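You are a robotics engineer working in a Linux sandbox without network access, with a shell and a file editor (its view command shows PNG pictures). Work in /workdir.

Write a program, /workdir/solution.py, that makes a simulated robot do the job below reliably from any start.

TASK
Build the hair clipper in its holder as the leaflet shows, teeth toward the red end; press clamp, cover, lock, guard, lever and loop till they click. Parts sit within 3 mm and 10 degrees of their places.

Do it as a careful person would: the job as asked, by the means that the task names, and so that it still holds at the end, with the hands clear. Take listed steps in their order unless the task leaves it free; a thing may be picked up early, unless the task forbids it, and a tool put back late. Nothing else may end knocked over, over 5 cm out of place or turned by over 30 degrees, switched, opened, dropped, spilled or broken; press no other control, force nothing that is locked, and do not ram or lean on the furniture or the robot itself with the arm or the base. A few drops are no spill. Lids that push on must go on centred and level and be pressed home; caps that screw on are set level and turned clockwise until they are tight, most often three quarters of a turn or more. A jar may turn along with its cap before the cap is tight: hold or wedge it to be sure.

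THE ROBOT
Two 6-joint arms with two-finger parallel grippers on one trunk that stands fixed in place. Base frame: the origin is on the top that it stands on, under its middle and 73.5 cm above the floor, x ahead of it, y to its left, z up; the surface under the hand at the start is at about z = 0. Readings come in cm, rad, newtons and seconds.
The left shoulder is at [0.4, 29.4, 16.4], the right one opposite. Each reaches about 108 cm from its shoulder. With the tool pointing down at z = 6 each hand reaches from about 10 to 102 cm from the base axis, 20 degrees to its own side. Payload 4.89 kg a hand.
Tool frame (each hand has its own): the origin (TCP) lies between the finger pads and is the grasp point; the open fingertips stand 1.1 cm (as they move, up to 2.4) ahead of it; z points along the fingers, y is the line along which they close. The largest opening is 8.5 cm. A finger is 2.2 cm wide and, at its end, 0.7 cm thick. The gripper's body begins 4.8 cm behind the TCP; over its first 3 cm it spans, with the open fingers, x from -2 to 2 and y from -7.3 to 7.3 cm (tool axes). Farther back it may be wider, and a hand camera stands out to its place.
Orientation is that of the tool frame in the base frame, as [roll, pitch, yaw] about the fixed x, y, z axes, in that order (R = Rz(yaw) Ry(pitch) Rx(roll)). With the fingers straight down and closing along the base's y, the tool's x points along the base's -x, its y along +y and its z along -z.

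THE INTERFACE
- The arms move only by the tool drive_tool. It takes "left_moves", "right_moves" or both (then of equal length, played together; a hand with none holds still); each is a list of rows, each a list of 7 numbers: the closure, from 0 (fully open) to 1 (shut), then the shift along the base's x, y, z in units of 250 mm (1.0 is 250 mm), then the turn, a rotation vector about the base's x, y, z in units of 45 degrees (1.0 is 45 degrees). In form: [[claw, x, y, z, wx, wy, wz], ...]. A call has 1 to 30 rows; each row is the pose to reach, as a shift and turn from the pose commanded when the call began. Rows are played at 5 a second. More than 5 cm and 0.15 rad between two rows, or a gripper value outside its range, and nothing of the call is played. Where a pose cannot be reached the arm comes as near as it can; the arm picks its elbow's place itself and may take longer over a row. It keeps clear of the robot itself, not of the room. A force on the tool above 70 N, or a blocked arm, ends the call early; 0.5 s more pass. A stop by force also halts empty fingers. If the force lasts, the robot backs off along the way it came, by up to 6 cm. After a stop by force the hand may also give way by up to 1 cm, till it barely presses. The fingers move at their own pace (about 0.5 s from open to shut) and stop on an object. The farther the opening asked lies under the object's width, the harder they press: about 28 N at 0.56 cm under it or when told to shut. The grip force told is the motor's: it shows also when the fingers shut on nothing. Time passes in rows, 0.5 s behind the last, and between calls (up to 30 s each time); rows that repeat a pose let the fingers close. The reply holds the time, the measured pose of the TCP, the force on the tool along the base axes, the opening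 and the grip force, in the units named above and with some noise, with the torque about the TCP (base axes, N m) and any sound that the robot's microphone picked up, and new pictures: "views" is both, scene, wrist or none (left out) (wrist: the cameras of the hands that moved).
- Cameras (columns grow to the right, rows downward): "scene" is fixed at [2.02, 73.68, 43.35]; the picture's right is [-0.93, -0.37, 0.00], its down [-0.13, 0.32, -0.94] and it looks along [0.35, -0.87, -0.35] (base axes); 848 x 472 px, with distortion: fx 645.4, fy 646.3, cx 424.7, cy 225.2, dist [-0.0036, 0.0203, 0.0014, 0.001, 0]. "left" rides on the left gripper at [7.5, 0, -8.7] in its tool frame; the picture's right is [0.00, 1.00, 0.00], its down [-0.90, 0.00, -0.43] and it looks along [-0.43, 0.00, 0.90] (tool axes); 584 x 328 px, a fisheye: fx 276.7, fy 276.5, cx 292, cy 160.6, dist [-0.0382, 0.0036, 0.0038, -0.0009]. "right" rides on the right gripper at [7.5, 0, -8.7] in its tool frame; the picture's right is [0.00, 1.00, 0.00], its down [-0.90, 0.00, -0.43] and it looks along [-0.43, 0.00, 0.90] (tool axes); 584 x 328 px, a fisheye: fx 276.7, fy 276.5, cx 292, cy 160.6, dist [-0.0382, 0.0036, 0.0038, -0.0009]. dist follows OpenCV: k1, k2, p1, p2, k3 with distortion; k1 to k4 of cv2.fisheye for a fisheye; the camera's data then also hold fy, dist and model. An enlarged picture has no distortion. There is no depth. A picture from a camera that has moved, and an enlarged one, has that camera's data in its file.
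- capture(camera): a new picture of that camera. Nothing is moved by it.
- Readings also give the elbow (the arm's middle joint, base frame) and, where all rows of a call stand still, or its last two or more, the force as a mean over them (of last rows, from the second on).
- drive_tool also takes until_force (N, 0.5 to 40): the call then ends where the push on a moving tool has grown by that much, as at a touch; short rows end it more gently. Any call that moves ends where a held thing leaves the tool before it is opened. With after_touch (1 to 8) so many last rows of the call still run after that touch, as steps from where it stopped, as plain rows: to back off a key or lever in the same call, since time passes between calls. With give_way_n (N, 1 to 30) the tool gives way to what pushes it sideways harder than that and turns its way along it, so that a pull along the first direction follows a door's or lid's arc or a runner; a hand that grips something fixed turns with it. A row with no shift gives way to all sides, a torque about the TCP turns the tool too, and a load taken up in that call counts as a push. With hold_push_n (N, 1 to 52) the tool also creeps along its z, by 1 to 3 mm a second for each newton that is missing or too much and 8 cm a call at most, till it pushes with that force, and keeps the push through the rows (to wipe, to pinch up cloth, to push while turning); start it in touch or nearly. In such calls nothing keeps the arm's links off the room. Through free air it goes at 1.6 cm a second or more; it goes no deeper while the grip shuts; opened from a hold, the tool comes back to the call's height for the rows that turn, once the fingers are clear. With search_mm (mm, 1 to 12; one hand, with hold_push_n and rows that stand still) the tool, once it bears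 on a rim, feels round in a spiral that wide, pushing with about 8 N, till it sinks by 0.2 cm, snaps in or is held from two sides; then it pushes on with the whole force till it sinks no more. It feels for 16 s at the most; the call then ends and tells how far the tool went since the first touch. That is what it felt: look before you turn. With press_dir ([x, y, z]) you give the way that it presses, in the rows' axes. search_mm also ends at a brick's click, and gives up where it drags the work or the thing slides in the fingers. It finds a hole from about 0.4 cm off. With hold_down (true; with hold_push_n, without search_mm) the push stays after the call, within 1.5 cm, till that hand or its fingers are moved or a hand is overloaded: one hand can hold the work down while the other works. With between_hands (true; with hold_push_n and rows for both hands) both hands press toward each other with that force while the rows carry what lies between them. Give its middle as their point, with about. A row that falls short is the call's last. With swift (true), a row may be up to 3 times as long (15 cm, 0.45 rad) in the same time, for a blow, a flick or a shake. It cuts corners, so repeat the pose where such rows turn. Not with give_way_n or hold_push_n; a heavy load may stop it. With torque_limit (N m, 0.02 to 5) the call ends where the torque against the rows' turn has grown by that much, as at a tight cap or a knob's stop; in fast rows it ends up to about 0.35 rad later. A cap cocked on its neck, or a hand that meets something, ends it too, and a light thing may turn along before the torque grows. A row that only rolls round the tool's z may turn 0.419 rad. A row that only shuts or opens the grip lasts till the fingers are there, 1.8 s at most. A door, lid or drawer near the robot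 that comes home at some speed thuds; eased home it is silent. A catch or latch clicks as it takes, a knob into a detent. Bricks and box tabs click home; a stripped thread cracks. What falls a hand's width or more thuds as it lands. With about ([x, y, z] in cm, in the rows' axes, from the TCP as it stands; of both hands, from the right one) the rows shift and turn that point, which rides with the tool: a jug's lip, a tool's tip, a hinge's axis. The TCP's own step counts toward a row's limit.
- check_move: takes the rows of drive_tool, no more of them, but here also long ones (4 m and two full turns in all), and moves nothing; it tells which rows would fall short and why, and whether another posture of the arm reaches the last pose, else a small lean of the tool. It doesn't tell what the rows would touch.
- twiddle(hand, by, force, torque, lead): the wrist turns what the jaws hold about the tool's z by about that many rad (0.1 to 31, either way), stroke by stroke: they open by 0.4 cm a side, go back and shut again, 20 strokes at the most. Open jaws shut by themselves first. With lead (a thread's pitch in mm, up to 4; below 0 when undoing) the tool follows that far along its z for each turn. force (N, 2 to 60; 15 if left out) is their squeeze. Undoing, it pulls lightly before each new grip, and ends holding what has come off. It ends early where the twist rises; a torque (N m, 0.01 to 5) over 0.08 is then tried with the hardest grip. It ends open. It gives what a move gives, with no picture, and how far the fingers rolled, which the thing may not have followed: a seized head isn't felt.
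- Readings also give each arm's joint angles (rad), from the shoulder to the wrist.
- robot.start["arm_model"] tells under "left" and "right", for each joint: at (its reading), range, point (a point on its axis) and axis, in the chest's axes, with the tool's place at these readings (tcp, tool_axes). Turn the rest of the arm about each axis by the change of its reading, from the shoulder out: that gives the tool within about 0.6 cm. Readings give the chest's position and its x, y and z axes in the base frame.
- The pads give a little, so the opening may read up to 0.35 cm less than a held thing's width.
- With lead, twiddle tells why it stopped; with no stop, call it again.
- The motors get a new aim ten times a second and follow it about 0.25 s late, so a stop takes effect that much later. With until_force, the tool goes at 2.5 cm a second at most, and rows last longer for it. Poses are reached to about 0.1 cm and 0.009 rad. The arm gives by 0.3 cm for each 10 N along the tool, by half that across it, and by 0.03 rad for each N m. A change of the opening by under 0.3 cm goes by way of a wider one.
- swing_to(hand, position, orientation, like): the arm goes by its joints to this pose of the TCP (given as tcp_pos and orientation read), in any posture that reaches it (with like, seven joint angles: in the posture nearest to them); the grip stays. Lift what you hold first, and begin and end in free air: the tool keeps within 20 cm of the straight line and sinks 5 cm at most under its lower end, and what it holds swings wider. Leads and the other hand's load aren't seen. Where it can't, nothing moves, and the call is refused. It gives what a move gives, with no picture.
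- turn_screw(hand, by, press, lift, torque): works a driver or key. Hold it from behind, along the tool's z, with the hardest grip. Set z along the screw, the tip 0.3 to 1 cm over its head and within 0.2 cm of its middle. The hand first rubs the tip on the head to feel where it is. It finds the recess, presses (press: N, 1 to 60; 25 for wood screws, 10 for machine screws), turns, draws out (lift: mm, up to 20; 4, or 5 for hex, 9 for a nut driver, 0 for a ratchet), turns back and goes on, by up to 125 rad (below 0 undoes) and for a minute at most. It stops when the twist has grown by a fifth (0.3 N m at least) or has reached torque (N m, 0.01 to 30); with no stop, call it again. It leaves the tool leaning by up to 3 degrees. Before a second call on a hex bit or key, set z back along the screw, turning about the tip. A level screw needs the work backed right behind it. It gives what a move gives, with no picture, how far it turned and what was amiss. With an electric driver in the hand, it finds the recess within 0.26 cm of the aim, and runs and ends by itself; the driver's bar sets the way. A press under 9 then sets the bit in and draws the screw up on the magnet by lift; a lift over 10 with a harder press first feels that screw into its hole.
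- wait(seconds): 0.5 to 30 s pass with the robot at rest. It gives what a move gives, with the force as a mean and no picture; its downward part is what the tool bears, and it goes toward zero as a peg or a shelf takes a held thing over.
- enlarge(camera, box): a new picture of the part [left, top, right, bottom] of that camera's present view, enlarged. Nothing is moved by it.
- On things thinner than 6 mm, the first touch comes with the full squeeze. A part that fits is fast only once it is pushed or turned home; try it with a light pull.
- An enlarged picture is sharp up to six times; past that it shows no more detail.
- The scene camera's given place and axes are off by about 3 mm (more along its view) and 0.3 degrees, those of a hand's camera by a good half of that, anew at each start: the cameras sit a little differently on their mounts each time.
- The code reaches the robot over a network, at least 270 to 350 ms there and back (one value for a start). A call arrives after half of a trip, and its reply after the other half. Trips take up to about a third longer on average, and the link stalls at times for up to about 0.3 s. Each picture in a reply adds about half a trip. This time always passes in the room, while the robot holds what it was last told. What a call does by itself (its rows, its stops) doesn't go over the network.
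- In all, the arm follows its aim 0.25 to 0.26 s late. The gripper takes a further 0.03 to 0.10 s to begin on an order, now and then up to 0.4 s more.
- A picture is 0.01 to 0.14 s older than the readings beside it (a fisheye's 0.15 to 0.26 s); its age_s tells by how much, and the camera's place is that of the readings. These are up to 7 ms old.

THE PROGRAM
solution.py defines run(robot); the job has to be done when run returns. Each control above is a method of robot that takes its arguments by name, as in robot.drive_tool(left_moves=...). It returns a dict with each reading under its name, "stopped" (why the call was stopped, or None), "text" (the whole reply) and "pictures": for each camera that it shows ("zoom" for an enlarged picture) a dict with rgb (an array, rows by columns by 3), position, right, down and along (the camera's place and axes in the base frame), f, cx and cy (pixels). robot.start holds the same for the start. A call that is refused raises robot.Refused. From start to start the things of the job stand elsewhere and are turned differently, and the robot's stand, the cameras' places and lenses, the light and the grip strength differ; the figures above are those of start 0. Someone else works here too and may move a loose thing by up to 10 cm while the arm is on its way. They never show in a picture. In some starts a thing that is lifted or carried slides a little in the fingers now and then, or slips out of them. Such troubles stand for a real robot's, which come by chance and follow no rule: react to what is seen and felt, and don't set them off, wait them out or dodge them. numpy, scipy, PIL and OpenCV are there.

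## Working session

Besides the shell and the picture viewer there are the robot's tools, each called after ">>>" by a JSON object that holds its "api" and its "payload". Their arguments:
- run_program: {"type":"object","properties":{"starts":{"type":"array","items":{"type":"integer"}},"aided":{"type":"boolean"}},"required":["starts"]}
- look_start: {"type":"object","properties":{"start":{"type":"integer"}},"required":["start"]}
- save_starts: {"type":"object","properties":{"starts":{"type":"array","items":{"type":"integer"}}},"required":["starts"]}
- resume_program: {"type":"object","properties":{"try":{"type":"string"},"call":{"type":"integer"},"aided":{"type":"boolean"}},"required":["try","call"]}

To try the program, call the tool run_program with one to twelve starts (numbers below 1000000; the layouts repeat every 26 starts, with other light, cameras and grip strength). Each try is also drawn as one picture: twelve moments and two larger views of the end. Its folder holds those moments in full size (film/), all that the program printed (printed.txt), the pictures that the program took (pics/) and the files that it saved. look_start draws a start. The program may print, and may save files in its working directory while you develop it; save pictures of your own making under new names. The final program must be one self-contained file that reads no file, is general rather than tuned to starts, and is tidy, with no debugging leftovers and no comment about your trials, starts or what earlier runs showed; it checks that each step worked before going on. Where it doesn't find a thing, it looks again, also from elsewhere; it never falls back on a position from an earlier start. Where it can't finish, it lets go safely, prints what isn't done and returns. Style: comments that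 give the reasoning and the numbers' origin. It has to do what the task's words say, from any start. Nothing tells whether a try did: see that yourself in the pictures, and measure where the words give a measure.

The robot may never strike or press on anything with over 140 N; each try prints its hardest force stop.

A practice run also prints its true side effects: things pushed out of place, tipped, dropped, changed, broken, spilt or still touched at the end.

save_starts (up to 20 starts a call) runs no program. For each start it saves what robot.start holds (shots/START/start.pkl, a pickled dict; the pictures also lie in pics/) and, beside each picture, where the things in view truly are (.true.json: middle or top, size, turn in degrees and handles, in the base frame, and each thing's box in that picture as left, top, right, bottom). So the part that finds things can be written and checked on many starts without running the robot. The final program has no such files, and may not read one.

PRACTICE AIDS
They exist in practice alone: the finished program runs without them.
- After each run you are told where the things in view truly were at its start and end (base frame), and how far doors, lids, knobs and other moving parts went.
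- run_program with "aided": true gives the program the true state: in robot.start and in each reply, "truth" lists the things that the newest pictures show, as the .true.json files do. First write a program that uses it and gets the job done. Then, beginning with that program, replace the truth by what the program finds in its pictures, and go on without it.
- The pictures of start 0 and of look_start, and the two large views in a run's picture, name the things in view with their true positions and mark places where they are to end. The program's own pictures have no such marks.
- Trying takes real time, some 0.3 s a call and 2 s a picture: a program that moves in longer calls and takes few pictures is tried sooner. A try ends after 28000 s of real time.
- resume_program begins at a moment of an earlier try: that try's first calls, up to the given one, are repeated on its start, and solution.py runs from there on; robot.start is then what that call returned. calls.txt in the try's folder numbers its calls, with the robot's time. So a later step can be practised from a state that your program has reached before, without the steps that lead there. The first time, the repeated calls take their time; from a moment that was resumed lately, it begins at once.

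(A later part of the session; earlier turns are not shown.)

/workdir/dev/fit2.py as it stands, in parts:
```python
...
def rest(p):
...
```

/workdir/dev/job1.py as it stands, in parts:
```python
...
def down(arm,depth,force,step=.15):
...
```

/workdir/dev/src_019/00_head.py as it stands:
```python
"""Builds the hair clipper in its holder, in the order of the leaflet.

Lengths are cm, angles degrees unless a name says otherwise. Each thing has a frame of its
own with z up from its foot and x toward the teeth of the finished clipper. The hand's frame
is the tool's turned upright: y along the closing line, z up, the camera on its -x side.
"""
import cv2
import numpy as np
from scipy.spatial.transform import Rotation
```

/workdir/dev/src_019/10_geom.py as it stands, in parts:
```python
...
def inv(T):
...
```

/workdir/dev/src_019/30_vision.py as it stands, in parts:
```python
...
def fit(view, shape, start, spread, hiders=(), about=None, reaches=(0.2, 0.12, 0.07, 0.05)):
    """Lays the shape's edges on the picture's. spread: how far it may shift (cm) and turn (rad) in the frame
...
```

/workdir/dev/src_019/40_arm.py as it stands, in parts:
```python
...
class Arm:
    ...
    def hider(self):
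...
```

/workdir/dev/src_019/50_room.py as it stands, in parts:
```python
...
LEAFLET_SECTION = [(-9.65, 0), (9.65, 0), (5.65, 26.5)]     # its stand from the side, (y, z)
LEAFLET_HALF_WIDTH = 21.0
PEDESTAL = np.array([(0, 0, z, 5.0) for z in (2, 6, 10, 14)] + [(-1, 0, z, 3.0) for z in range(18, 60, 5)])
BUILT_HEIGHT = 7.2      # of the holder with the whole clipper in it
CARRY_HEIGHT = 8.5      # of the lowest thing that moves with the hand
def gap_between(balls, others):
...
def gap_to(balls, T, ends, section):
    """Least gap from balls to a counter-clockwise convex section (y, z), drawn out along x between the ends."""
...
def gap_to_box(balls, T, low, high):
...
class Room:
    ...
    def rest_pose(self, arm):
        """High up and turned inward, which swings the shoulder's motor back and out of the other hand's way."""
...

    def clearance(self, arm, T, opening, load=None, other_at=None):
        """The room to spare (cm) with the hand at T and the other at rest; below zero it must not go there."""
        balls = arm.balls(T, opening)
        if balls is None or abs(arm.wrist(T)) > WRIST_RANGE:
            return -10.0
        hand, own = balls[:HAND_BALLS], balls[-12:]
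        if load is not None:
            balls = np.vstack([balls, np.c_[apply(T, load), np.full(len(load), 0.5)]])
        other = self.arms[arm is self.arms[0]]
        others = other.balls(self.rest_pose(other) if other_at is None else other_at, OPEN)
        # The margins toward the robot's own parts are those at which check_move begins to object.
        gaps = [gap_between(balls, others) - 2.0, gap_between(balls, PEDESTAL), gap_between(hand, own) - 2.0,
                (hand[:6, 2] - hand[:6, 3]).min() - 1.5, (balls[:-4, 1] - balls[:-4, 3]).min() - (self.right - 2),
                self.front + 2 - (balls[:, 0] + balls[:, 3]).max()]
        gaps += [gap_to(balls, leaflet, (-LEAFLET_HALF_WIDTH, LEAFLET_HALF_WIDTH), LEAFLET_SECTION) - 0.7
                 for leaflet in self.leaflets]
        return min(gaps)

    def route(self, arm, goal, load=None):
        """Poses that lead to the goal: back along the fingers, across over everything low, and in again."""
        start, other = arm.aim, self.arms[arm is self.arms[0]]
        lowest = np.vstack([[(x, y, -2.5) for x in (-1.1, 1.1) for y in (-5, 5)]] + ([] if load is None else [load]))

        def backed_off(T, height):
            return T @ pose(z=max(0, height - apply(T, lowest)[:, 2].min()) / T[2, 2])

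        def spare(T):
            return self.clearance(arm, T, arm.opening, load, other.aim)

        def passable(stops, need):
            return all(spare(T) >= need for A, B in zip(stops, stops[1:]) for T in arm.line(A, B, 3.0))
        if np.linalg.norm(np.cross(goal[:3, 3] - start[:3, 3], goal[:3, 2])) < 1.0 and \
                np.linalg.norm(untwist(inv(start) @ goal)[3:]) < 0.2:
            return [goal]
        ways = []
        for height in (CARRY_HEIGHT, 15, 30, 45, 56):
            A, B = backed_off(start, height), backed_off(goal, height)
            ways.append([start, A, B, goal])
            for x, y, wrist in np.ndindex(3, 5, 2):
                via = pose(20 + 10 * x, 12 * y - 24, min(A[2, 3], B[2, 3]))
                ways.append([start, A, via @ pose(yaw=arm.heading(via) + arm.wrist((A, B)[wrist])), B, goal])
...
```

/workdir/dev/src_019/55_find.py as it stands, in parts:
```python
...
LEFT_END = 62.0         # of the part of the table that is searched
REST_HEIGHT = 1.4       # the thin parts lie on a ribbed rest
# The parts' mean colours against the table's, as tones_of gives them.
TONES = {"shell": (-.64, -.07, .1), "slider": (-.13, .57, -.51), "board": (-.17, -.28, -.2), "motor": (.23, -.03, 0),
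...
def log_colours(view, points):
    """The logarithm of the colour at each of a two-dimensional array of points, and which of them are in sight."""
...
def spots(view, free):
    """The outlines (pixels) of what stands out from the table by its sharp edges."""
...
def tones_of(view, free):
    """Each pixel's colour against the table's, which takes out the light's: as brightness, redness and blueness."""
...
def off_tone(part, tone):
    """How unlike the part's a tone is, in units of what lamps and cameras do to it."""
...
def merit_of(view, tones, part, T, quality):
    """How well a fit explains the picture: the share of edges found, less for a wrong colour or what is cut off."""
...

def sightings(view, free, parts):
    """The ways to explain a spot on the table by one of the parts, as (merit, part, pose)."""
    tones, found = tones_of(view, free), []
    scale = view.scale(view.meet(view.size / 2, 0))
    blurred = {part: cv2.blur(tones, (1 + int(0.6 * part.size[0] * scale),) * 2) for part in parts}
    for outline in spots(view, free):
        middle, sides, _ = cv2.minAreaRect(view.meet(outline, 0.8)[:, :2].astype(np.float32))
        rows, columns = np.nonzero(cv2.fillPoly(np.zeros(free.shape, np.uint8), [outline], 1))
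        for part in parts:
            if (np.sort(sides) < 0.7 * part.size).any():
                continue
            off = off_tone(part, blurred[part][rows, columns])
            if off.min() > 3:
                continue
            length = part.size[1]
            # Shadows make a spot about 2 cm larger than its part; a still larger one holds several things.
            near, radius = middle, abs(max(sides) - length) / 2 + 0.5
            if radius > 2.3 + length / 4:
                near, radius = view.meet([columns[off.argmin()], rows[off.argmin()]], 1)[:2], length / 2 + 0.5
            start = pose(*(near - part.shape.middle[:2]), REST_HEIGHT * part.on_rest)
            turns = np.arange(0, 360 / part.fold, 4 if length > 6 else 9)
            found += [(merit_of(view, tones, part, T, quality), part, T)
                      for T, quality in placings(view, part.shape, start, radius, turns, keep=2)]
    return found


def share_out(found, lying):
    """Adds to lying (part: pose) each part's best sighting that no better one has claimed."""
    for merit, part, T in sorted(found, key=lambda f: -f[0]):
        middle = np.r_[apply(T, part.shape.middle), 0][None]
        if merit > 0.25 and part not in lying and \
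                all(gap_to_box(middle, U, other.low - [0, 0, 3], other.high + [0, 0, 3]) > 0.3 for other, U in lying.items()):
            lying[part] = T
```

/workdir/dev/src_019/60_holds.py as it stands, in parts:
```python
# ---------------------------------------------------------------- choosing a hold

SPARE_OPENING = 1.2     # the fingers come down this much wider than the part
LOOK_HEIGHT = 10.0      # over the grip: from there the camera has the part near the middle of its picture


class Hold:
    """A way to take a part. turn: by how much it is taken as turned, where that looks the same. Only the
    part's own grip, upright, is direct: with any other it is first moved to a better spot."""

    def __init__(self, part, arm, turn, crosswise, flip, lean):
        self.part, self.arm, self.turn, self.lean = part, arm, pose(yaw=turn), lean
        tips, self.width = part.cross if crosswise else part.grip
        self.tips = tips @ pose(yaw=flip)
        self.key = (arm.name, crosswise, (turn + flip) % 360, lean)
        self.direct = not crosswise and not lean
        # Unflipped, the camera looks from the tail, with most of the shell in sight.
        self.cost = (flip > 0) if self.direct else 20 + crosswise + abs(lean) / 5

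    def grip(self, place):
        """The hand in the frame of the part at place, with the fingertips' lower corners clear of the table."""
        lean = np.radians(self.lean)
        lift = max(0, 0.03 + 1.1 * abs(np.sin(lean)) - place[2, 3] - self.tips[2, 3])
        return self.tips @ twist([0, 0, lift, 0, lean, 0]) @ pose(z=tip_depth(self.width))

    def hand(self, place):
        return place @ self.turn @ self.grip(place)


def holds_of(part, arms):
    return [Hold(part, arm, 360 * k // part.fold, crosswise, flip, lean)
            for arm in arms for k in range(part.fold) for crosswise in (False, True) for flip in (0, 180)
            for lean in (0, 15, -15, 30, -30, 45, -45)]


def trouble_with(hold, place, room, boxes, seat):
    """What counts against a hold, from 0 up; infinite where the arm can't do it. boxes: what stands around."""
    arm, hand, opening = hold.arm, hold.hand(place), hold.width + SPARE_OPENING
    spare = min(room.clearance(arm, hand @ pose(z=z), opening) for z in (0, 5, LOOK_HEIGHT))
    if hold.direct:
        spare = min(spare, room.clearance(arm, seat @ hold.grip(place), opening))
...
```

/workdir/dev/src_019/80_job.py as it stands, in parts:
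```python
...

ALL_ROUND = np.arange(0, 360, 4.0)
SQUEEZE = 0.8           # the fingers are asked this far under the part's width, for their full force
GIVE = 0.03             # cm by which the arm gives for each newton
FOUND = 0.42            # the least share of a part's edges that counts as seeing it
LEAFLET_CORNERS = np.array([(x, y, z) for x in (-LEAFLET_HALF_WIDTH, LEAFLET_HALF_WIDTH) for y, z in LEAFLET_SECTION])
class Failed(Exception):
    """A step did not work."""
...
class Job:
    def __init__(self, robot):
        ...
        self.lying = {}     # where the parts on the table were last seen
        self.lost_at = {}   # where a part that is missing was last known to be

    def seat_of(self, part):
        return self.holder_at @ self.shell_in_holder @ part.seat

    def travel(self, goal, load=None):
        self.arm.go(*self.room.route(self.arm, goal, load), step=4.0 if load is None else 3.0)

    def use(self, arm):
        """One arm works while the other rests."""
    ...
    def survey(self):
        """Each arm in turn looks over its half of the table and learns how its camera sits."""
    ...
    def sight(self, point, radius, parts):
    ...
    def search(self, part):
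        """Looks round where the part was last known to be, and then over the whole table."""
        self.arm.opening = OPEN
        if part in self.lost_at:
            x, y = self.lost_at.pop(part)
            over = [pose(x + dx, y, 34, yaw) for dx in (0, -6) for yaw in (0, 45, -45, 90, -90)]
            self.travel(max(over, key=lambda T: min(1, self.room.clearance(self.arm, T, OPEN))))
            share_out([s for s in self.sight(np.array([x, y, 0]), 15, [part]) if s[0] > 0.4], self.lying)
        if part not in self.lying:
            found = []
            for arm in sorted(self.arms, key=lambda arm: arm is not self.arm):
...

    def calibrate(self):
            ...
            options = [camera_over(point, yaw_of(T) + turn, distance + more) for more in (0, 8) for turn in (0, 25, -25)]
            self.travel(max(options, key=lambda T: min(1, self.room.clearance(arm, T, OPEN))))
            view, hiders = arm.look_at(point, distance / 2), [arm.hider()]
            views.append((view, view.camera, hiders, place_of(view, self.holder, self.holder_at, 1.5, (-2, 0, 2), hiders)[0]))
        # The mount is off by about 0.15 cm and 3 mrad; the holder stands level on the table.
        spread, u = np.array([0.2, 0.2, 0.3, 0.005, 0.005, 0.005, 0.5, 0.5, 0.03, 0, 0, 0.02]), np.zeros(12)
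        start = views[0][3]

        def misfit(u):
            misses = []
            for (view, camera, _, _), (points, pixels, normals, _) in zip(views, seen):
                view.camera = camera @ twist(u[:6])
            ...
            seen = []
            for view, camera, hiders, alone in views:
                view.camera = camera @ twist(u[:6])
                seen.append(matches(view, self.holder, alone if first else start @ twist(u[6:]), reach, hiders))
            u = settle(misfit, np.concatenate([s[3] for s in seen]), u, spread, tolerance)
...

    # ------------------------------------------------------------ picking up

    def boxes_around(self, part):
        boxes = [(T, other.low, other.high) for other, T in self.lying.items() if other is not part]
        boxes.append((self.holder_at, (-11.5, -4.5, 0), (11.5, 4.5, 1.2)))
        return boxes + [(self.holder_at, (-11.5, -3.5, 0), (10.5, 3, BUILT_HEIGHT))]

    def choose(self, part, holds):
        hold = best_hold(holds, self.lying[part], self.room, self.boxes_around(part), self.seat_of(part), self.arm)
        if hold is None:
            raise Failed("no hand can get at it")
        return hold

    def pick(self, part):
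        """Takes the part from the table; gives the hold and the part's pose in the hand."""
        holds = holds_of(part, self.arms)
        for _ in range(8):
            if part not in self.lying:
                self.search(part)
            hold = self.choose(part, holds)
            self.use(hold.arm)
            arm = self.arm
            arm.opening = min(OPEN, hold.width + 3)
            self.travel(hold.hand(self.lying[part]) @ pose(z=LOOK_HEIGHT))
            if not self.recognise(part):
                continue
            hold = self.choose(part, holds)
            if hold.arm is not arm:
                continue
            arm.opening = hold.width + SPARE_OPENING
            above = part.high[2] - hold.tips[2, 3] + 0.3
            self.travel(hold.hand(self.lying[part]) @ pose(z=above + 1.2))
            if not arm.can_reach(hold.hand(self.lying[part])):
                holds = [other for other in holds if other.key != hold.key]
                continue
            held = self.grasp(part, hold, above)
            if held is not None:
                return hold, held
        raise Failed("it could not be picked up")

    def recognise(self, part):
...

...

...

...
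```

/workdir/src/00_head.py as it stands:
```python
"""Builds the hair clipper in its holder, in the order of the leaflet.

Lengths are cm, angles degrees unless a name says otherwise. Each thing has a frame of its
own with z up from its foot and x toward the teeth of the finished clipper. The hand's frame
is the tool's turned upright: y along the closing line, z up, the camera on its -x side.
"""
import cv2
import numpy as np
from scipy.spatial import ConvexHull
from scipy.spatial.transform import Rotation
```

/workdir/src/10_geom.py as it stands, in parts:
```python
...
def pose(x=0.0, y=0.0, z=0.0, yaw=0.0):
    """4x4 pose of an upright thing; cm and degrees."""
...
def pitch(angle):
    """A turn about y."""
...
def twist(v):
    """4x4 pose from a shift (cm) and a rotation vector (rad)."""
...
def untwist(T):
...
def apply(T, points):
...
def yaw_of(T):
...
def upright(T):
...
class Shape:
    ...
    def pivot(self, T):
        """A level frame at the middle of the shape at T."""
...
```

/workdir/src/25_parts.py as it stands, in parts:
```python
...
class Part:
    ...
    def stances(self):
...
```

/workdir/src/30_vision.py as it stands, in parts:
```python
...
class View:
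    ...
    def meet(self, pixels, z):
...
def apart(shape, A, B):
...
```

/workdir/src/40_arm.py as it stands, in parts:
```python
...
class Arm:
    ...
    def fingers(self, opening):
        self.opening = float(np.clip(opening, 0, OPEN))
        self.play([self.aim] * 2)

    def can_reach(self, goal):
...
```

```bash
cd /workdir && python3 - <<'E'
def sub(f,a,b,n=1):
    s=open(f).read(); assert s.count(a)>=1,(f,a); open(f,'w').write(s.replace(a,b) if n==0 else s.replace(a,b,n))
f='src/00_head.py'
sub(f,"import cv2\n","from contextlib import suppress\n\nimport cv2\n")
f='src/40_arm.py'
sub(f,'''        self.play([self.aim] * 2)
''','''        with suppress(Slipped):     # the width tells whether they have closed on something
            self.play([self.aim] * 2)
''')
f='src/50_room.py'
s=open(f).read(); i=s.index("    def clearance(self")
s=s[:i]+'''    def clearance(self, arm, T, opening, load=None, other_at=None):
        """The room to spare (cm) with the hand at T and the other at rest: toward the room, and toward the robot."""
        balls = arm.balls(T, opening)
        if balls is None or abs(arm.wrist(T)) > WRIST_RANGE:
            return np.array([-10.0, -10.0])
        hand, own = balls[:HAND_BALLS], balls[-12:]
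        if load is not None:
            balls = np.vstack([balls, np.c_[apply(T, load), np.full(len(load), 0.5)]])
        other = self.arms[arm is self.arms[0]]
        others = other.balls(self.rest_pose(other) if other_at is None else other_at, OPEN)
        room = [(hand[:6, 2] - hand[:6, 3]).min() - 1.5, (balls[:-4, 1] - balls[:-4, 3]).min() - (self.right - 2),
                self.front + 2 - (balls[:, 0] + balls[:, 3]).max()]
        room += [gap_to(balls, leaflet, (-LEAFLET_HALF_WIDTH, LEAFLET_HALF_WIDTH), LEAFLET_SECTION) - 0.7
                 for leaflet in self.leaflets]
        # The margins toward the robot's own parts are those at which check_move begins to object.
        robot = [gap_between(balls, others) - 2.0, gap_between(balls, PEDESTAL), gap_between(hand, own) - 2.0]
        return np.array([min(room), min(robot)])

    def ease(self, arm, T):
        """For choosing among poses that would all serve: the room to spare, of which 1 cm is enough."""
        return min(1, *self.clearance(arm, T, OPEN))

    def route(self, arm, goal, load=None):
        """Poses that lead to the goal: up or back along the fingers, across over everything low, and in again."""
        start, other = arm.aim, self.arms[arm is self.arms[0]]
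        lowest = np.vstack([[(x, y, -2.5) for x in (-1.1, 1.1) for y in (-5, 5)]] + ([] if load is None else [load]))

        def raised(T, height, way):
            return pose(*way * max(0, height - apply(T, lowest)[:, 2].min()) / way[2]) @ T

        def spare(T):
            return self.clearance(arm, T, arm.opening, load, other.aim)

        def passable(stops, need):
            return all((spare(T) >= need).all() for A, B in zip(stops, stops[1:]) for T in arm.line(A, B, 3.0))
        if np.linalg.norm(np.cross(goal[:3, 3] - start[:3, 3], goal[:3, 2])) < 1.0 and \\
                np.linalg.norm(untwist(inv(start) @ goal)[3:]) < 0.2:
            return [goal]
        ways = []
        for height in (CARRY_HEIGHT, 15, 30, 45, 56):
            for back in {False, not (upright(start) and upright(goal))}:
                A, B = (raised(T, height, T[:3, 2] if back else np.array([0, 0, 1.0])) for T in (start, goal))
                ways.append([start, A, B, goal])
                for x, y, wrist in np.ndindex(3, 5, 2):
                    via = pose(20 + 10 * x, 12 * y - 24, max(height + 2.5, min(A[2, 3], B[2, 3])))
                    ways.append([start, A, via @ pose(yaw=arm.heading(via) + arm.wrist((A, B)[wrist])), B, goal])
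        ways.sort(key=lambda way: len(way) + sum(np.linalg.norm((A - B)[:3, 3]) for A, B in zip(way, way[1:])))
        at_ends = np.minimum(spare(start), spare(goal))
        for enough, less in ((1.0, 0.3), (0.0, 0.6), (-1.0, 1.0)):
            for way in ways:
                if passable(way, np.minimum(enough, at_ends - less)):
                    return way[1:]
        raise Stopped(f"the {arm.name} hand has no free way")
'''
open(f,'w').write(s)

f='src/55_find.py'
sub(f,"REST_HEIGHT = 1.4       # the thin parts lie on a ribbed rest\n","")
s=open(f).read(); i=s.index("def sightings(")
s=s[:i]+'''def sightings(view, free, parts):
    """The ways to explain a spot on the table by one of the parts, as (merit, part, pose)."""
    tones, found = tones_of(view, free), []
    scale = view.scale(view.meet(view.size / 2, 0))
    marked = [(cv2.minAreaRect(view.meet(outline, 0.8)[:, :2].astype(np.float32)),
               np.nonzero(cv2.fillPoly(np.zeros(free.shape, np.uint8), [outline], 1))) for outline in spots(view, free)]
    for part, stance in [(part, stance) for part in parts for stance in part.stances()]:
        width, length = np.sort(np.ptp(apply(stance, part.shape.hull)[:, :2], axis=0))
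        blurred = cv2.blur(tones, (1 + int(0.6 * width * scale),) * 2)
        turns = np.arange(0, 360 / part.fold if upright(stance) else 360, 4 if length > 6 else 9)
        for (middle, sides, _), (rows, columns) in marked:
            off = off_tone(part, blurred[rows, columns])
            if min(sides) < 0.7 * width or max(sides) < 0.7 * length or off.min() > 3:
                continue
            # Shadows make a spot about 2 cm larger than its part; a still larger one holds several things.
            near, radius = middle, abs(max(sides) - length) / 2 + 0.5
            if radius > 2.3 + length / 4:
                near, radius = view.meet([columns[off.argmin()], rows[off.argmin()]], 1)[:2], length / 2 + 0.5
            found += [(merit_of(view, tones, part, T, quality), part, T)
                      for T, quality in placings(view, part.shape, pose(*near) @ stance, radius, turns, 2)]
    return found


def share_out(found, lying):
    """Adds to lying (part: pose) each part's best sighting that no better one has claimed."""
    for merit, part, T in sorted(found, key=lambda f: -f[0]):
        middle = np.r_[apply(T, part.shape.middle), 0][None]
        claimed = any(gap_to_box(middle, U, other.low - [0, 0, 3], other.high + [0, 0, 3]) < 0.3
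                      for other, U in lying.items())
        if merit > 0.25 and part not in lying and not claimed:
            lying[part] = T


def recognised(view, part, near):
    """The pose of the part that lies within 2 cm of the point near, and the share of its edges that were found."""
    fits = [place_of(view, part.shape, pose(*near[:2]) @ stance, 2, np.arange(0, 360, 4.0)) for stance in part.stances()]
    # Several parts look the same upside down.
    T, quality = max(fits, key=lambda f: f[1] + 0.05 * upright(f[0]))
    if part.name == "battery" and upright(T):
        # Its ends differ in little but the colour of the gold contact.
        colours, _ = log_colours(view, apply(T, [[(2.1, 0, 1.92), (-2.1, 0, 1.92)]]))
        T = T @ pose(yaw=180 * (colours[0, :, 0] - colours[0, :, 2]).argmax())
    return T, quality
'''
open(f,'w').write(s)

open('src/60_holds.py','w').write('''# ---------------------------------------------------------------- choosing a hold

SPARE_OPENING = 1.2     # the fingers come down this much wider than the part
LOOK_HEIGHT = 10.0      # over the grip: from there the camera has the part near the middle of its picture
LEANS = (-30, 60)       # how far the hand can lean at the table, toward its camera and away from it
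FINGER_HALF_WIDTH = 1.1


class Hold:
    """A way to take a part. turn: by how much it is taken as turned, where that looks the same. lean: of the hand
    against the part's own z. Only the part's own grip with no lean is direct: with any other the part is first
    moved to a better spot, and stood upright on the way."""

    def __init__(self, part, arm, turn, crosswise, flip, lean):
        self.part, self.arm, self.turn, self.crosswise = part, arm, pose(yaw=turn), crosswise
        tips, self.width = part.cross if crosswise else part.grip
        # The hand leans about the part's middle, so that the pads cover it from any side.
        middle = pose(*tips[:2, 3], part.shape.middle[2], yaw_of(tips) + flip)
        self.tips = middle @ pitch(lean) @ pose(z=tips[2, 3] - middle[2, 3])
        self.key = (arm.name, crosswise, (turn + flip) % 360, lean)
        self.direct = not crosswise and not lean
        # Unflipped, the camera looks from the tail, with most of the shell in sight.
        self.cost = (flip > 0) if self.direct else 20 + crosswise + abs(lean) / 5 + abs(lean - np.clip(lean, *LEANS))
        self.held = self.imprint = None     # once taken: the part's pose in the hand, and how it looks there
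        self.misses = 0

    def hand(self, place):
        """The hand for the part at place, with the fingertips' lower corners clear of the table."""
        tips = place @ self.turn @ self.tips
        lift = max(0, 0.03 + FINGER_HALF_WIDTH * abs(tips[2, 0]) - tips[2, 3])
        return pose(z=lift) @ tips @ pose(z=tip_depth(self.width))

    def trouble(self, hand, room, boxes):
        """What counts against this hand pose, from 0 up; infinite where it can't be. boxes: what stands around."""
        if abs(hand[2, 1]) > 0.3 or hand[2, 2] < 0.4:
            return np.inf
        opening, way = self.width + SPARE_OPENING, [hand @ pose(z=z) for z in (0, 5, LOOK_HEIGHT)]
        to_room, to_robot = np.min([room.clearance(self.arm, T, opening) for T in way], axis=0)
        # Of itself the robot keeps clear, and its balls are up to 3 cm too large: that is worth a try, as a last resort.
        if to_room < 0 or to_robot < -3:
            return np.inf
        balls = np.vstack([self.arm.balls(T, opening)[:HAND_BALLS] for T in way])
        crowded = min((gap_to_box(balls, *box) for box in boxes), default=1.0)
        return 2 * max(0, 2 - min(to_room, to_robot)) + 25 * (to_robot < 0) + 60 * max(0, 0.3 - crowded)

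    def trouble_at(self, place, room, boxes, seat):
        """The same for taking the part from its place, and to its seat."""
        # Crosswise, the fingers stand over the rest's ribs.
        trouble = self.trouble(self.hand(place), room, boxes) + 15 * (self.crosswise and on_the_rest(self.part, place))
        if self.direct and trouble < np.inf:
            at_seat = room.clearance(self.arm, self.hand(seat @ inv(self.turn)), self.width + SPARE_OPENING).min()
            trouble += 2 * max(0, 2 - at_seat) if at_seat > 0 else np.inf
        return trouble


def on_the_rest(part, place):
    return part.on_rest and upright(place) and place[2, 3] > REST_HEIGHT / 2


def holds_of(part, arms):
    return [Hold(part, arm, 360 * k // part.fold, crosswise, flip, lean)
            for arm in arms for k in range(part.fold) for crosswise in (False, True) for flip in (0, 180)
            for lean in range(-165, 181, 15)]


def best_hold(holds, place, room, boxes, seat, arm_at_work):
    best, least = None, np.inf
    for hold in sorted(holds, key=lambda hold: hold.cost + 2 * (hold.arm is not arm_at_work)):
        cost = hold.cost + 2 * (hold.arm is not arm_at_work)
        if cost < least:
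            cost += hold.trouble_at(place, room, boxes, seat)
            if cost < least:
                best, least = hold, cost
    return best
''')

f='src/80_job.py'
s=open(f).read(); i=s.index("    # ------------------------------------------------------------ picking up")
s=s[:i]+'''    # ------------------------------------------------------------ picking up

    def boxes_around(self, part):
        boxes = [(T, other.low, other.high) for other, T in self.lying.items() if other is not part]
        boxes += [(T, other.low - [0, 0, REST_HEIGHT], other.high * [1, 1, 0]) for other, T in self.rest.items()
                  if not (other is part and part in self.lying and on_the_rest(part, self.lying[part]))]
        boxes.append((self.holder_at, (-11.5, -4.5, 0), (11.5, 4.5, 1.2)))
        return boxes + [(self.holder_at, (-11.5, -3.5, 0), (10.5, 3, BUILT_HEIGHT))]

    def choose(self, part):
        hold = best_hold(self.holds, self.lying[part], self.room, self.boxes_around(part), self.seat_of(part), self.arm)
        if hold is None:
            raise Failed("no hand can get at it")
        return hold

    def pick(self, part):
        """One try at taking the part from the table. A hold that has failed counts as worse from then on."""
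        if part not in self.lying:
            self.search(part)
        hold = self.choose(part)
        self.use(hold.arm)
        with suppress(Stopped):
            self.arm.opening = min(OPEN, hold.width + 3)
            self.travel(hold.hand(self.lying[part]) @ pose(z=LOOK_HEIGHT))
            if not self.recognise(part):
                return
            hold = self.choose(part)
            if hold.arm is not self.arm or self.grasp(part, hold):
                return
        for other in self.holds:
            other.cost += 12 * (other.key == hold.key)

    def recognise(self, part):
        """Looks at where the part was last seen, and notes where it lies now."""
        middle = apply(self.lying.pop(part), part.shape.middle)
        self.lost_at[part] = middle[:2]
        T, quality = recognised(self.arm.look_at(middle, part.shape.reach + 2), part, middle)
        if quality > FOUND:
            self.lying[part] = T
        return quality > FOUND

    def close_view(self, part, T):
        return self.arm.look_at(apply(T, part.shape.middle), min(7, part.shape.reach + 1))

    def grasp(self, part, hold):
        """Down to just over the part, a last look, further down and close; tells whether the part is held."""
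        arm, shape, T = self.arm, part.shape, self.lying[part]
        hand = hold.hand(T)
        above = pose(z=apply(T, shape.hull)[:, 2].max() + 0.3 - fingertips(hand, hold.width)[:, 2].min())
        arm.opening = hold.width + SPARE_OPENING
        self.travel(above @ hand @ pose(z=1.2), until_force=8)
        if not arm.can_reach(hand):
            return False
        T, quality = fit(self.close_view(part, T), shape, T, [0.2, 0.2, 0, 0, 0, 0.05], about=shape.pivot(T))
        if quality < FOUND:
            return False
        hand = hold.hand(T)
        arm.go(above @ hand)
        arm.trim(above @ hand, 0.07)
        if not self.close_on(hold, hand):
            return False
        if on_the_rest(part, self.lying.pop(part)):
            self.rest[part] = T
        # The pads have centred and squared it; it still lies at its level.
        moved = arm.pose @ inv(hand)
        T = pose(*apply(moved, T[:3, 3])[:2], T[2, 3], yaw_of(moved)) @ pose(*-T[:3, 3]) @ T @ hold.turn
        view = self.close_view(part, T)
        T, _ = fit(view, shape, T, [0.1, 0.1, 0, 0, 0, 0.02], about=shape.pivot(T))
        hold.held, hold.imprint = inv(arm.pose) @ T, imprint(view, shape, T)
        return True

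    def close_on(self, hold, hand):
        """Feels its way down to the hand pose and closes the fingers; tells whether they have the part."""
        arm, opening = self.arm, self.arm.opening
        arm.advance(hand[:3, 3] - arm.pose[:3, 3], 5, 0.4)
        if np.linalg.norm(hand[:3, 3] - arm.pose[:3, 3]) < 0.4:
            arm.trim(hand, 0.06, 4)
            arm.fingers(hold.width - SQUEEZE)
            if self.holding(hold):
                self.hold = hold
                return True
            arm.fingers(opening)
        return False

    def holding(self, hold):
        return abs(self.arm.width - hold.width) < 0.35

    def let_go(self, spare):
        self.arm.fingers(self.hold.width + spare)
        self.hold = None

    def in_fingers(self, view):
        """Notes where the part is in the hand now; tells whether it is still fit to be built in. Between the pads
        it can slide, mostly down, and turn about the closing line."""
        hold, hand = self.hold, self.arm.pose
        about = hand @ pose(*apply(hold.held, hold.part.shape.middle))
        T, merit = fit(view, hold.imprint, hand @ hold.held, [0.03, 0.03, 0, 0, 0, 0.005], about=about)
        if merit < 0.7:
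            for x, z, turn in np.ndindex(3, 4, 3):
                start = about @ pose(0.3 * x - 0.3, 0, -0.3 * z) @ pitch(12 * turn - 12)
                U, quality = fit(view, hold.imprint, start @ inv(about) @ hand @ hold.held,
                                 [0.15, 0.03, 0.15, 0, 0.1, 0.005], about=start)
                # More freedom always fits a little better.
                quality -= 0.05 + 0.15 * apart(hold.part.shape, U, hand @ hold.held)
                if quality > merit:
                    T, merit = U, quality
        if merit > FOUND:
            hold.held = inv(hand) @ T
        return merit > FOUND and abs(hold.held[0, 2]) < 0.1

    def move_aside(self):
        """Sets the held part down, as upright as the hand can lean, on a free spot from which its own grip can take it."""
        arm, hold, part = self.arm, self.hold, self.hold.part
        boxes, seat = self.boxes_around(part), self.seat_of(part)
        self.holds = holds_of(part, self.arms)
        direct = [other for other in self.holds if not other.cost]
        hand = pitch(np.clip(np.degrees(np.arctan2(-hold.held[0, 2], hold.held[2, 2])), *LEANS))
        hand = part.shape.stance(hand @ hold.held) @ inv(hold.held)
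        hand = pose(z=max(0, -fingertips(hand, hold.width)[:, 2].min())) @ hand
        standing = part.shape.stance(pose(yaw=yaw_of(hand @ hold.held)))
        x0, y0, _ = apply(arm.pose @ hold.held, part.shape.middle)
        places = [(np.hypot(x - x0, y - y0) + abs(turn) / 30, pose(x, y, 0, yaw_of(arm.pose) + turn))
                  for x in range(14, 46, 3) for y in range(-30, 31, 3) for turn in range(-135, 181, 45)]
        for _, spot in sorted(places, key=lambda place: place[0]):
            balls = np.c_[apply(spot @ standing, part.box), np.full(len(part.box), 3.0)]
            if all(gap_to_box(balls, *box) > 0 for box in boxes) and hold.trouble(spot @ hand, self.room, boxes) < 3 and \\
                    any(other.trouble_at(spot @ standing, self.room, boxes, seat) == 0 for other in direct):
                break
        else:
            raise Failed("there is no free spot to take it anew")
        self.travel(pose(z=2) @ spot @ hand)
        arm.advance([0, 0, -2.3], 3)
        part.fallen |= not upright(arm.pose @ hold.held) or arm.pose[2, 3] > hand[2, 3] + 0.5
        self.let_go(SPARE_OPENING)
        self.lying[part] = spot @ standing

    # ------------------------------------------------------------ building in

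    def site(self, view, hiders=()):
        """Where this picture has the holder and the shell. Taken from the same picture as the part in the hand,
        what is left of the camera's error drops out between them."""
        shell = self.parts[0]
        hiders = list(hiders) + [(part.shape, self.seat_of(part)) for part in self.built[1:]]
        in_holder = [(shell.shape, self.seat_of(shell))] if self.built else []
        H, _ = fit(view, self.holder, self.holder_at, [0.05, 0.05, 0, 0, 0, 0.003], hiders + in_holder)
        S = H @ self.shell_in_holder
        if self.built:
            S, _ = fit(view, shell.shape, S, [0.05, 0.05, 0, 0, 0, 0.005], hiders)
        return H, S

    def site_view(self, part, point):
        return self.arm.look_at(point, 6.5 if part.shape.reach > 5 else 4.5)

    def seat_seen(self, view, part):
        hiders = [(part.shape, self.arm.pose @ self.hold.held)]
        _, S = self.site(view, hiders)
        if part.name == "guard":
            # It clips onto the steel plate, which has some play on its pins.
            plate, lock = self.built[-2:]
            hiders.append((lock.shape, S @ lock.seat))
            S = fit(view, plate.shape, S @ plate.seat, [0.05, 0.1, 0, 0, 0, 0.02], hiders)[0] @ inv(plate.seat)
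        return S @ part.seat

    def lower(self, part, goal):
        """Brings the hand down to the goal; tells whether the part is home."""
        arm, above = self.arm, pose(z=part.entry + 0.3) @ goal
        arm.heard = ""

        def gap():
            return arm.pose[2, 3] - goal[2, 3] - part.drop

        for _ in range(2):
            arm.go(above)
            arm.trim(above)
            if part.pivots:
                arm.advance([0, 0, -0.75], 2, 0.06)
                if gap() > part.entry - 0.3:
                    return False
                break
            arm.advance([0, 0, -part.entry - 0.6], 5 if part.clicks else 3)
            if gap() < HOME or "snap" in arm.heard:
                break
        else:
            arm.feel_round()
        if not part.clicks:
            return gap() < HOME
        # At some 24 N the parts begin to slide in the fingers, and the guard levers the lock off.
        for force in (9, 14):
            if "snap" not in arm.heard and gap() > -0.4:
                arm.advance([0, 0, -gap() - 0.2 - GIVE * force], force, 0.1)
        return "snap" in arm.heard

    def insert(self, part):
        """One try at putting the held part on its seat and letting go; tells whether it is there."""
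        arm, hold, hover = self.arm, self.hold, pose(z=5 if part.pivots else part.entry + 1.5)
        self.travel(hover @ self.seat_of(part) @ inv(hold.held))
        if not self.holding(hold):
            raise Slipped(f"the {part.name} is no longer in the hand")
        view = self.site_view(part, apply(arm.pose @ hold.held, part.shape.middle) - [0, 0, hover[2, 3] / 2.5])
        hold.direct = self.in_fingers(view)
        if not (hold.direct and self.lower(part, self.seat_seen(view, part) @ inv(hold.held))):
            return False
        hand = arm.pose
        self.let_go(0.6)
        arm.go(pose(z=2) @ arm.aim)
        arm.opening = OPEN
        arm.go(pose(z=2.5) @ arm.aim)
        if self.seated(part):
            return True
        # It lies askew where it was let go: it is taken out, and taken anew from the table.
        arm.opening, hold.direct = hold.width + 0.6, False
        arm.go(pose(z=2) @ hand)
        if not self.close_on(hold, hand):
            raise Slipped(f"the {part.name} is not where it was let go")
        return False

    def seated(self, part):
        """Whether the part is on its seat: its click tells that, or else that no other pose fits the picture better."""
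        shape, view = part.shape, self.site_view(part, apply(self.seat_of(part), part.shape.middle))
        self.built.append(part)
        H, S = self.site(view)
        if not part.clicks:
            T, quality = fit(view, shape, S @ part.seat, [0.15, 0.15, 0, 0.02, 0.02, 0.05])
            for roll, tilt in ((0, 0), (0.2, 0), (-0.2, 0), (0, 0.2), (0, -0.2)):
                about = shape.pivot(T) @ twist([0, 0, 0.3 if roll or tilt else part.entry, roll, tilt, 0])
                U, better = fit(view, shape, about @ inv(shape.pivot(T)) @ T, [0.2, 0.2, 0.05, 0.05, 0.05, 0.05],
                                about=about)
                if quality < 0.3 or better > quality + 0.1 and apart(shape, U, T) > 0.3:
                    self.built.pop()
                    return False
        self.shell_in_holder = inv(H) @ S
        return True

    def press_again(self):
        """After the sound of a catch that opens: presses the catches of the head home again, with shut fingertips."""
        arm = self.arm
        for _ in range(3):
            if "pop" not in arm.heard:
                return
            arm.heard = ""
            for part in [part for part in self.built if part.name in ("cover", "lock", "guard")]:
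                top = apply(self.seat_of(part), [min(0, part.grip[0][0, 3]), 0, part.high[2]])
                arm.opening = 0
                self.travel(pose(*top, yaw_of(arm.aim)) @ pose(z=tip_depth(0) + 1))
                arm.advance([0, 0, -1.6], 9, 0.1)
        raise Failed("a catch keeps opening")

    def build_in(self, part):
        self.holds = holds_of(part, self.arms)
        for _ in range(30):
            try:
                if self.hold is None:
                    self.pick(part)
                elif not self.hold.direct or self.hold.misses == 3:
                    self.move_aside()
                else:
                    self.hold.misses += 1
                    if self.insert(part):
                        return
            except Slipped:
                self.hold, part.fallen = None, True
                self.lost_at[part] = self.arm.pose[:2, 3]
            except Stopped:
                pass    # the next round goes on from where the hand has got to
        raise Failed("it would not go in")

    def run(self):
        troubles = (Failed, Stopped, self.robot.Refused)
        try:
            self.survey()
            for part in self.parts[len(self.built):]:
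                self.build_in(part)
                self.press_again()
        except troubles as trouble:
            print(f"Stopped: {trouble}. Not built in:", ", ".join(part.name for part in self.parts[len(self.built):]))
        with suppress(*troubles):
            if self.hold is not None:
                self.move_aside()
            self.travel(self.room.rest_pose(self.arm))


def run(robot):
    Job(robot).run()
'''
open(f,'w').write(s)
sub(f,"ALL_ROUND = np.arange(0, 360, 4.0)\n","")
sub(f,"FOUND = 0.42 ","HOME = 0.13             # a part that is felt to stop higher than this over its seat is not on it\nFOUND = 0.42 ")
sub(f,'''        self.lost_at = {}   # where a part that is missing was last known to be
''','''        self.lost_at = {}   # where a part that is missing was last known to be
        self.rest = {}      # where thin parts have lain, and so where their rest stands
        self.holds = []     # the ways to take the part whose turn it is
        self.hold = None    # that of them by which it is in the hand
''')
sub(f,'''    def travel(self, goal, load=None):
        self.arm.go(*self.room.route(self.arm, goal, load), step=4.0 if load is None else 3.0)
''','''    def travel(self, goal, **options):
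        load = None if self.hold is None else apply(self.hold.held, self.hold.part.box)
        self.arm.go(*self.room.route(self.arm, goal, load), step=4.0 if load is None else 3.0, **options)
''')
sub(f,'''        self.arm.opening = OPEN
        if part in self.lost_at:
            x, y = self.lost_at.pop(part)
            over = [pose(x + dx, y, 34, yaw) for dx in (0, -6) for yaw in (0, 45, -45, 90, -90)]
            self.travel(max(over, key=lambda T: min(1, self.room.clearance(self.arm, T, OPEN))))
            share_out([s for s in self.sight(np.array([x, y, 0]), 15, [part]) if s[0] > 0.4], self.lying)
''','''        self.arm.opening = OPEN
        if part in self.lost_at:
            x, y = self.lost_at.pop(part)
            over = [pose(x, y, 34, yaw) @ pose(-back) for back in (6, 14) for yaw in (0, 45, -45, 90, -90, 135, -135)]
            with suppress(Stopped):     # to look, any pose near there will do
                self.travel(max(over, key=lambda T: self.room.ease(self.arm, T)))
            share_out([s for s in self.sight(np.array([x, y, 0]), 15, [part]) if s[0] > 0.4], self.lying)
''')
sub(f,'''            self.travel(max(options, key=lambda T: min(1, self.room.clearance(arm, T, OPEN))))
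            view, hiders = arm.look_at(point, distance / 2), [arm.hider()]
            views.append((view, view.camera, hiders, place_of(view, self.holder, self.holder_at, 1.5, (-2, 0, 2), hiders)[0]))
''','''            self.travel(max(options, key=lambda T: self.room.ease(arm, T)))
            view = arm.look_at(point, distance / 2)
            views.append((view, view.camera, place_of(view, self.holder, self.holder_at, 1.5, (-2, 0, 2))[0]))
''')
sub(f,"start = views[0][3]","start = views[0][2]")
sub(f,"for (view, camera, _, _), (points","for (view, camera, _), (points")
sub(f,"for view, camera, hiders, alone in views:","for view, camera, alone in views:")
sub(f,"start @ twist(u[6:]), reach, hiders))","start @ twist(u[6:]), reach))")
f='src/60_holds.py'
sub(f,'''class Hold:''','''def fingertips(hand, width):
    """The two ends of the line on which the fingertips end."""
    return apply(hand, [(x, 0, -tip_depth(width)) for x in (-1.1, 1.1)])


class Hold:''')
sub(f,"FINGER_HALF_WIDTH = 1.1\n","")
sub(f,'''        tips = place @ self.turn @ self.tips
        lift = max(0, 0.03 + FINGER_HALF_WIDTH * abs(tips[2, 0]) - tips[2, 3])
        return pose(z=lift) @ tips @ pose(z=tip_depth(self.width))
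''','''        hand = place @ self.turn @ self.tips @ pose(z=tip_depth(self.width))
        return pose(z=max(0, 0.03 - fingertips(hand, self.width)[:, 2].min())) @ hand
''')
E
cat dev/fake.py; cat dev/t17.py | head -30
```

```text
from lib import *
from lay import truth
class Fake:
    def __init__(s,n=0): s.start=pickle.load(open('/workdir/shots/%d/start.pkl'%n,'rb'))
NAMES={'shell':'open clipper shell','slider':'switch slider','board':'circuit board','motor':'clipper motor','battery':'battery pack','clamp':'motor clamp','cover':'clipper cover','block':'drive block','gold plate':'gold comb plate','steel plate':'steel comb plate','lock':'plate lock','guard':'grey guard comb','lever':'taper lever','loop':'hanging loop'}
def tp(t,part): return pose(*t['centre'][:2],t['foot_top_z'][0],t['yaw'])@pose(-part.shape.middle[0],-part.shape.middle[1])
from fake import *
def job(run,part):
    st=pickle.load(open('runs/%s/state_%s.pkl'%(run,part),'rb'))
    class R: start=st['start']
    j=Job(R); j.room.leaflets,j.room.right,j.room.front=st['leaflets']; j.holder_at=st['H']; j.built=j.parts[:st['built']]; j.arm=j.arms[st['arm']]
    j.lying={p:st['lying'][p.name] for p in j.parts if p.name in st['lying']}; return j,j.parts[st['built']]
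if __name__=='__main__':
  for run,name in(('019_start11','guard'),('019_start8','loop'),('019_start5','steel-plate'),('019_start12','lock')):
    j,p=job(run,name); T=j.lying[p]; v=loadv(sorted(glob.glob('runs/%s/0*_sight.pkl'%run))[7]); r=v.d['truth'].get('ribbed rest')
    print(run,T[:3,3].round(1),round(yaw_of(T)),'bases',[a.base for a in j.arms],'leaf',[(L[:2,3].round(),round(yaw_of(L))) for L in j.room.leaflets],'rest',r and(r['centre'],r['yaw']))
    out=[]
    for h in holds_of(p,j.arms):
        s=[j.room.clearance(h.arm,h.hand(T)@pose(z=z),h.width+1.2) for z in(0,5,10)]; out.append((round(min(s),1),h.key,np.round(s,1).tolist()))
    for o in sorted(out,key=lambda o:-o[0])[:3]+[o for o in out if not o[1][1] and not o[1][3]]: print('   ',o[1:])
```

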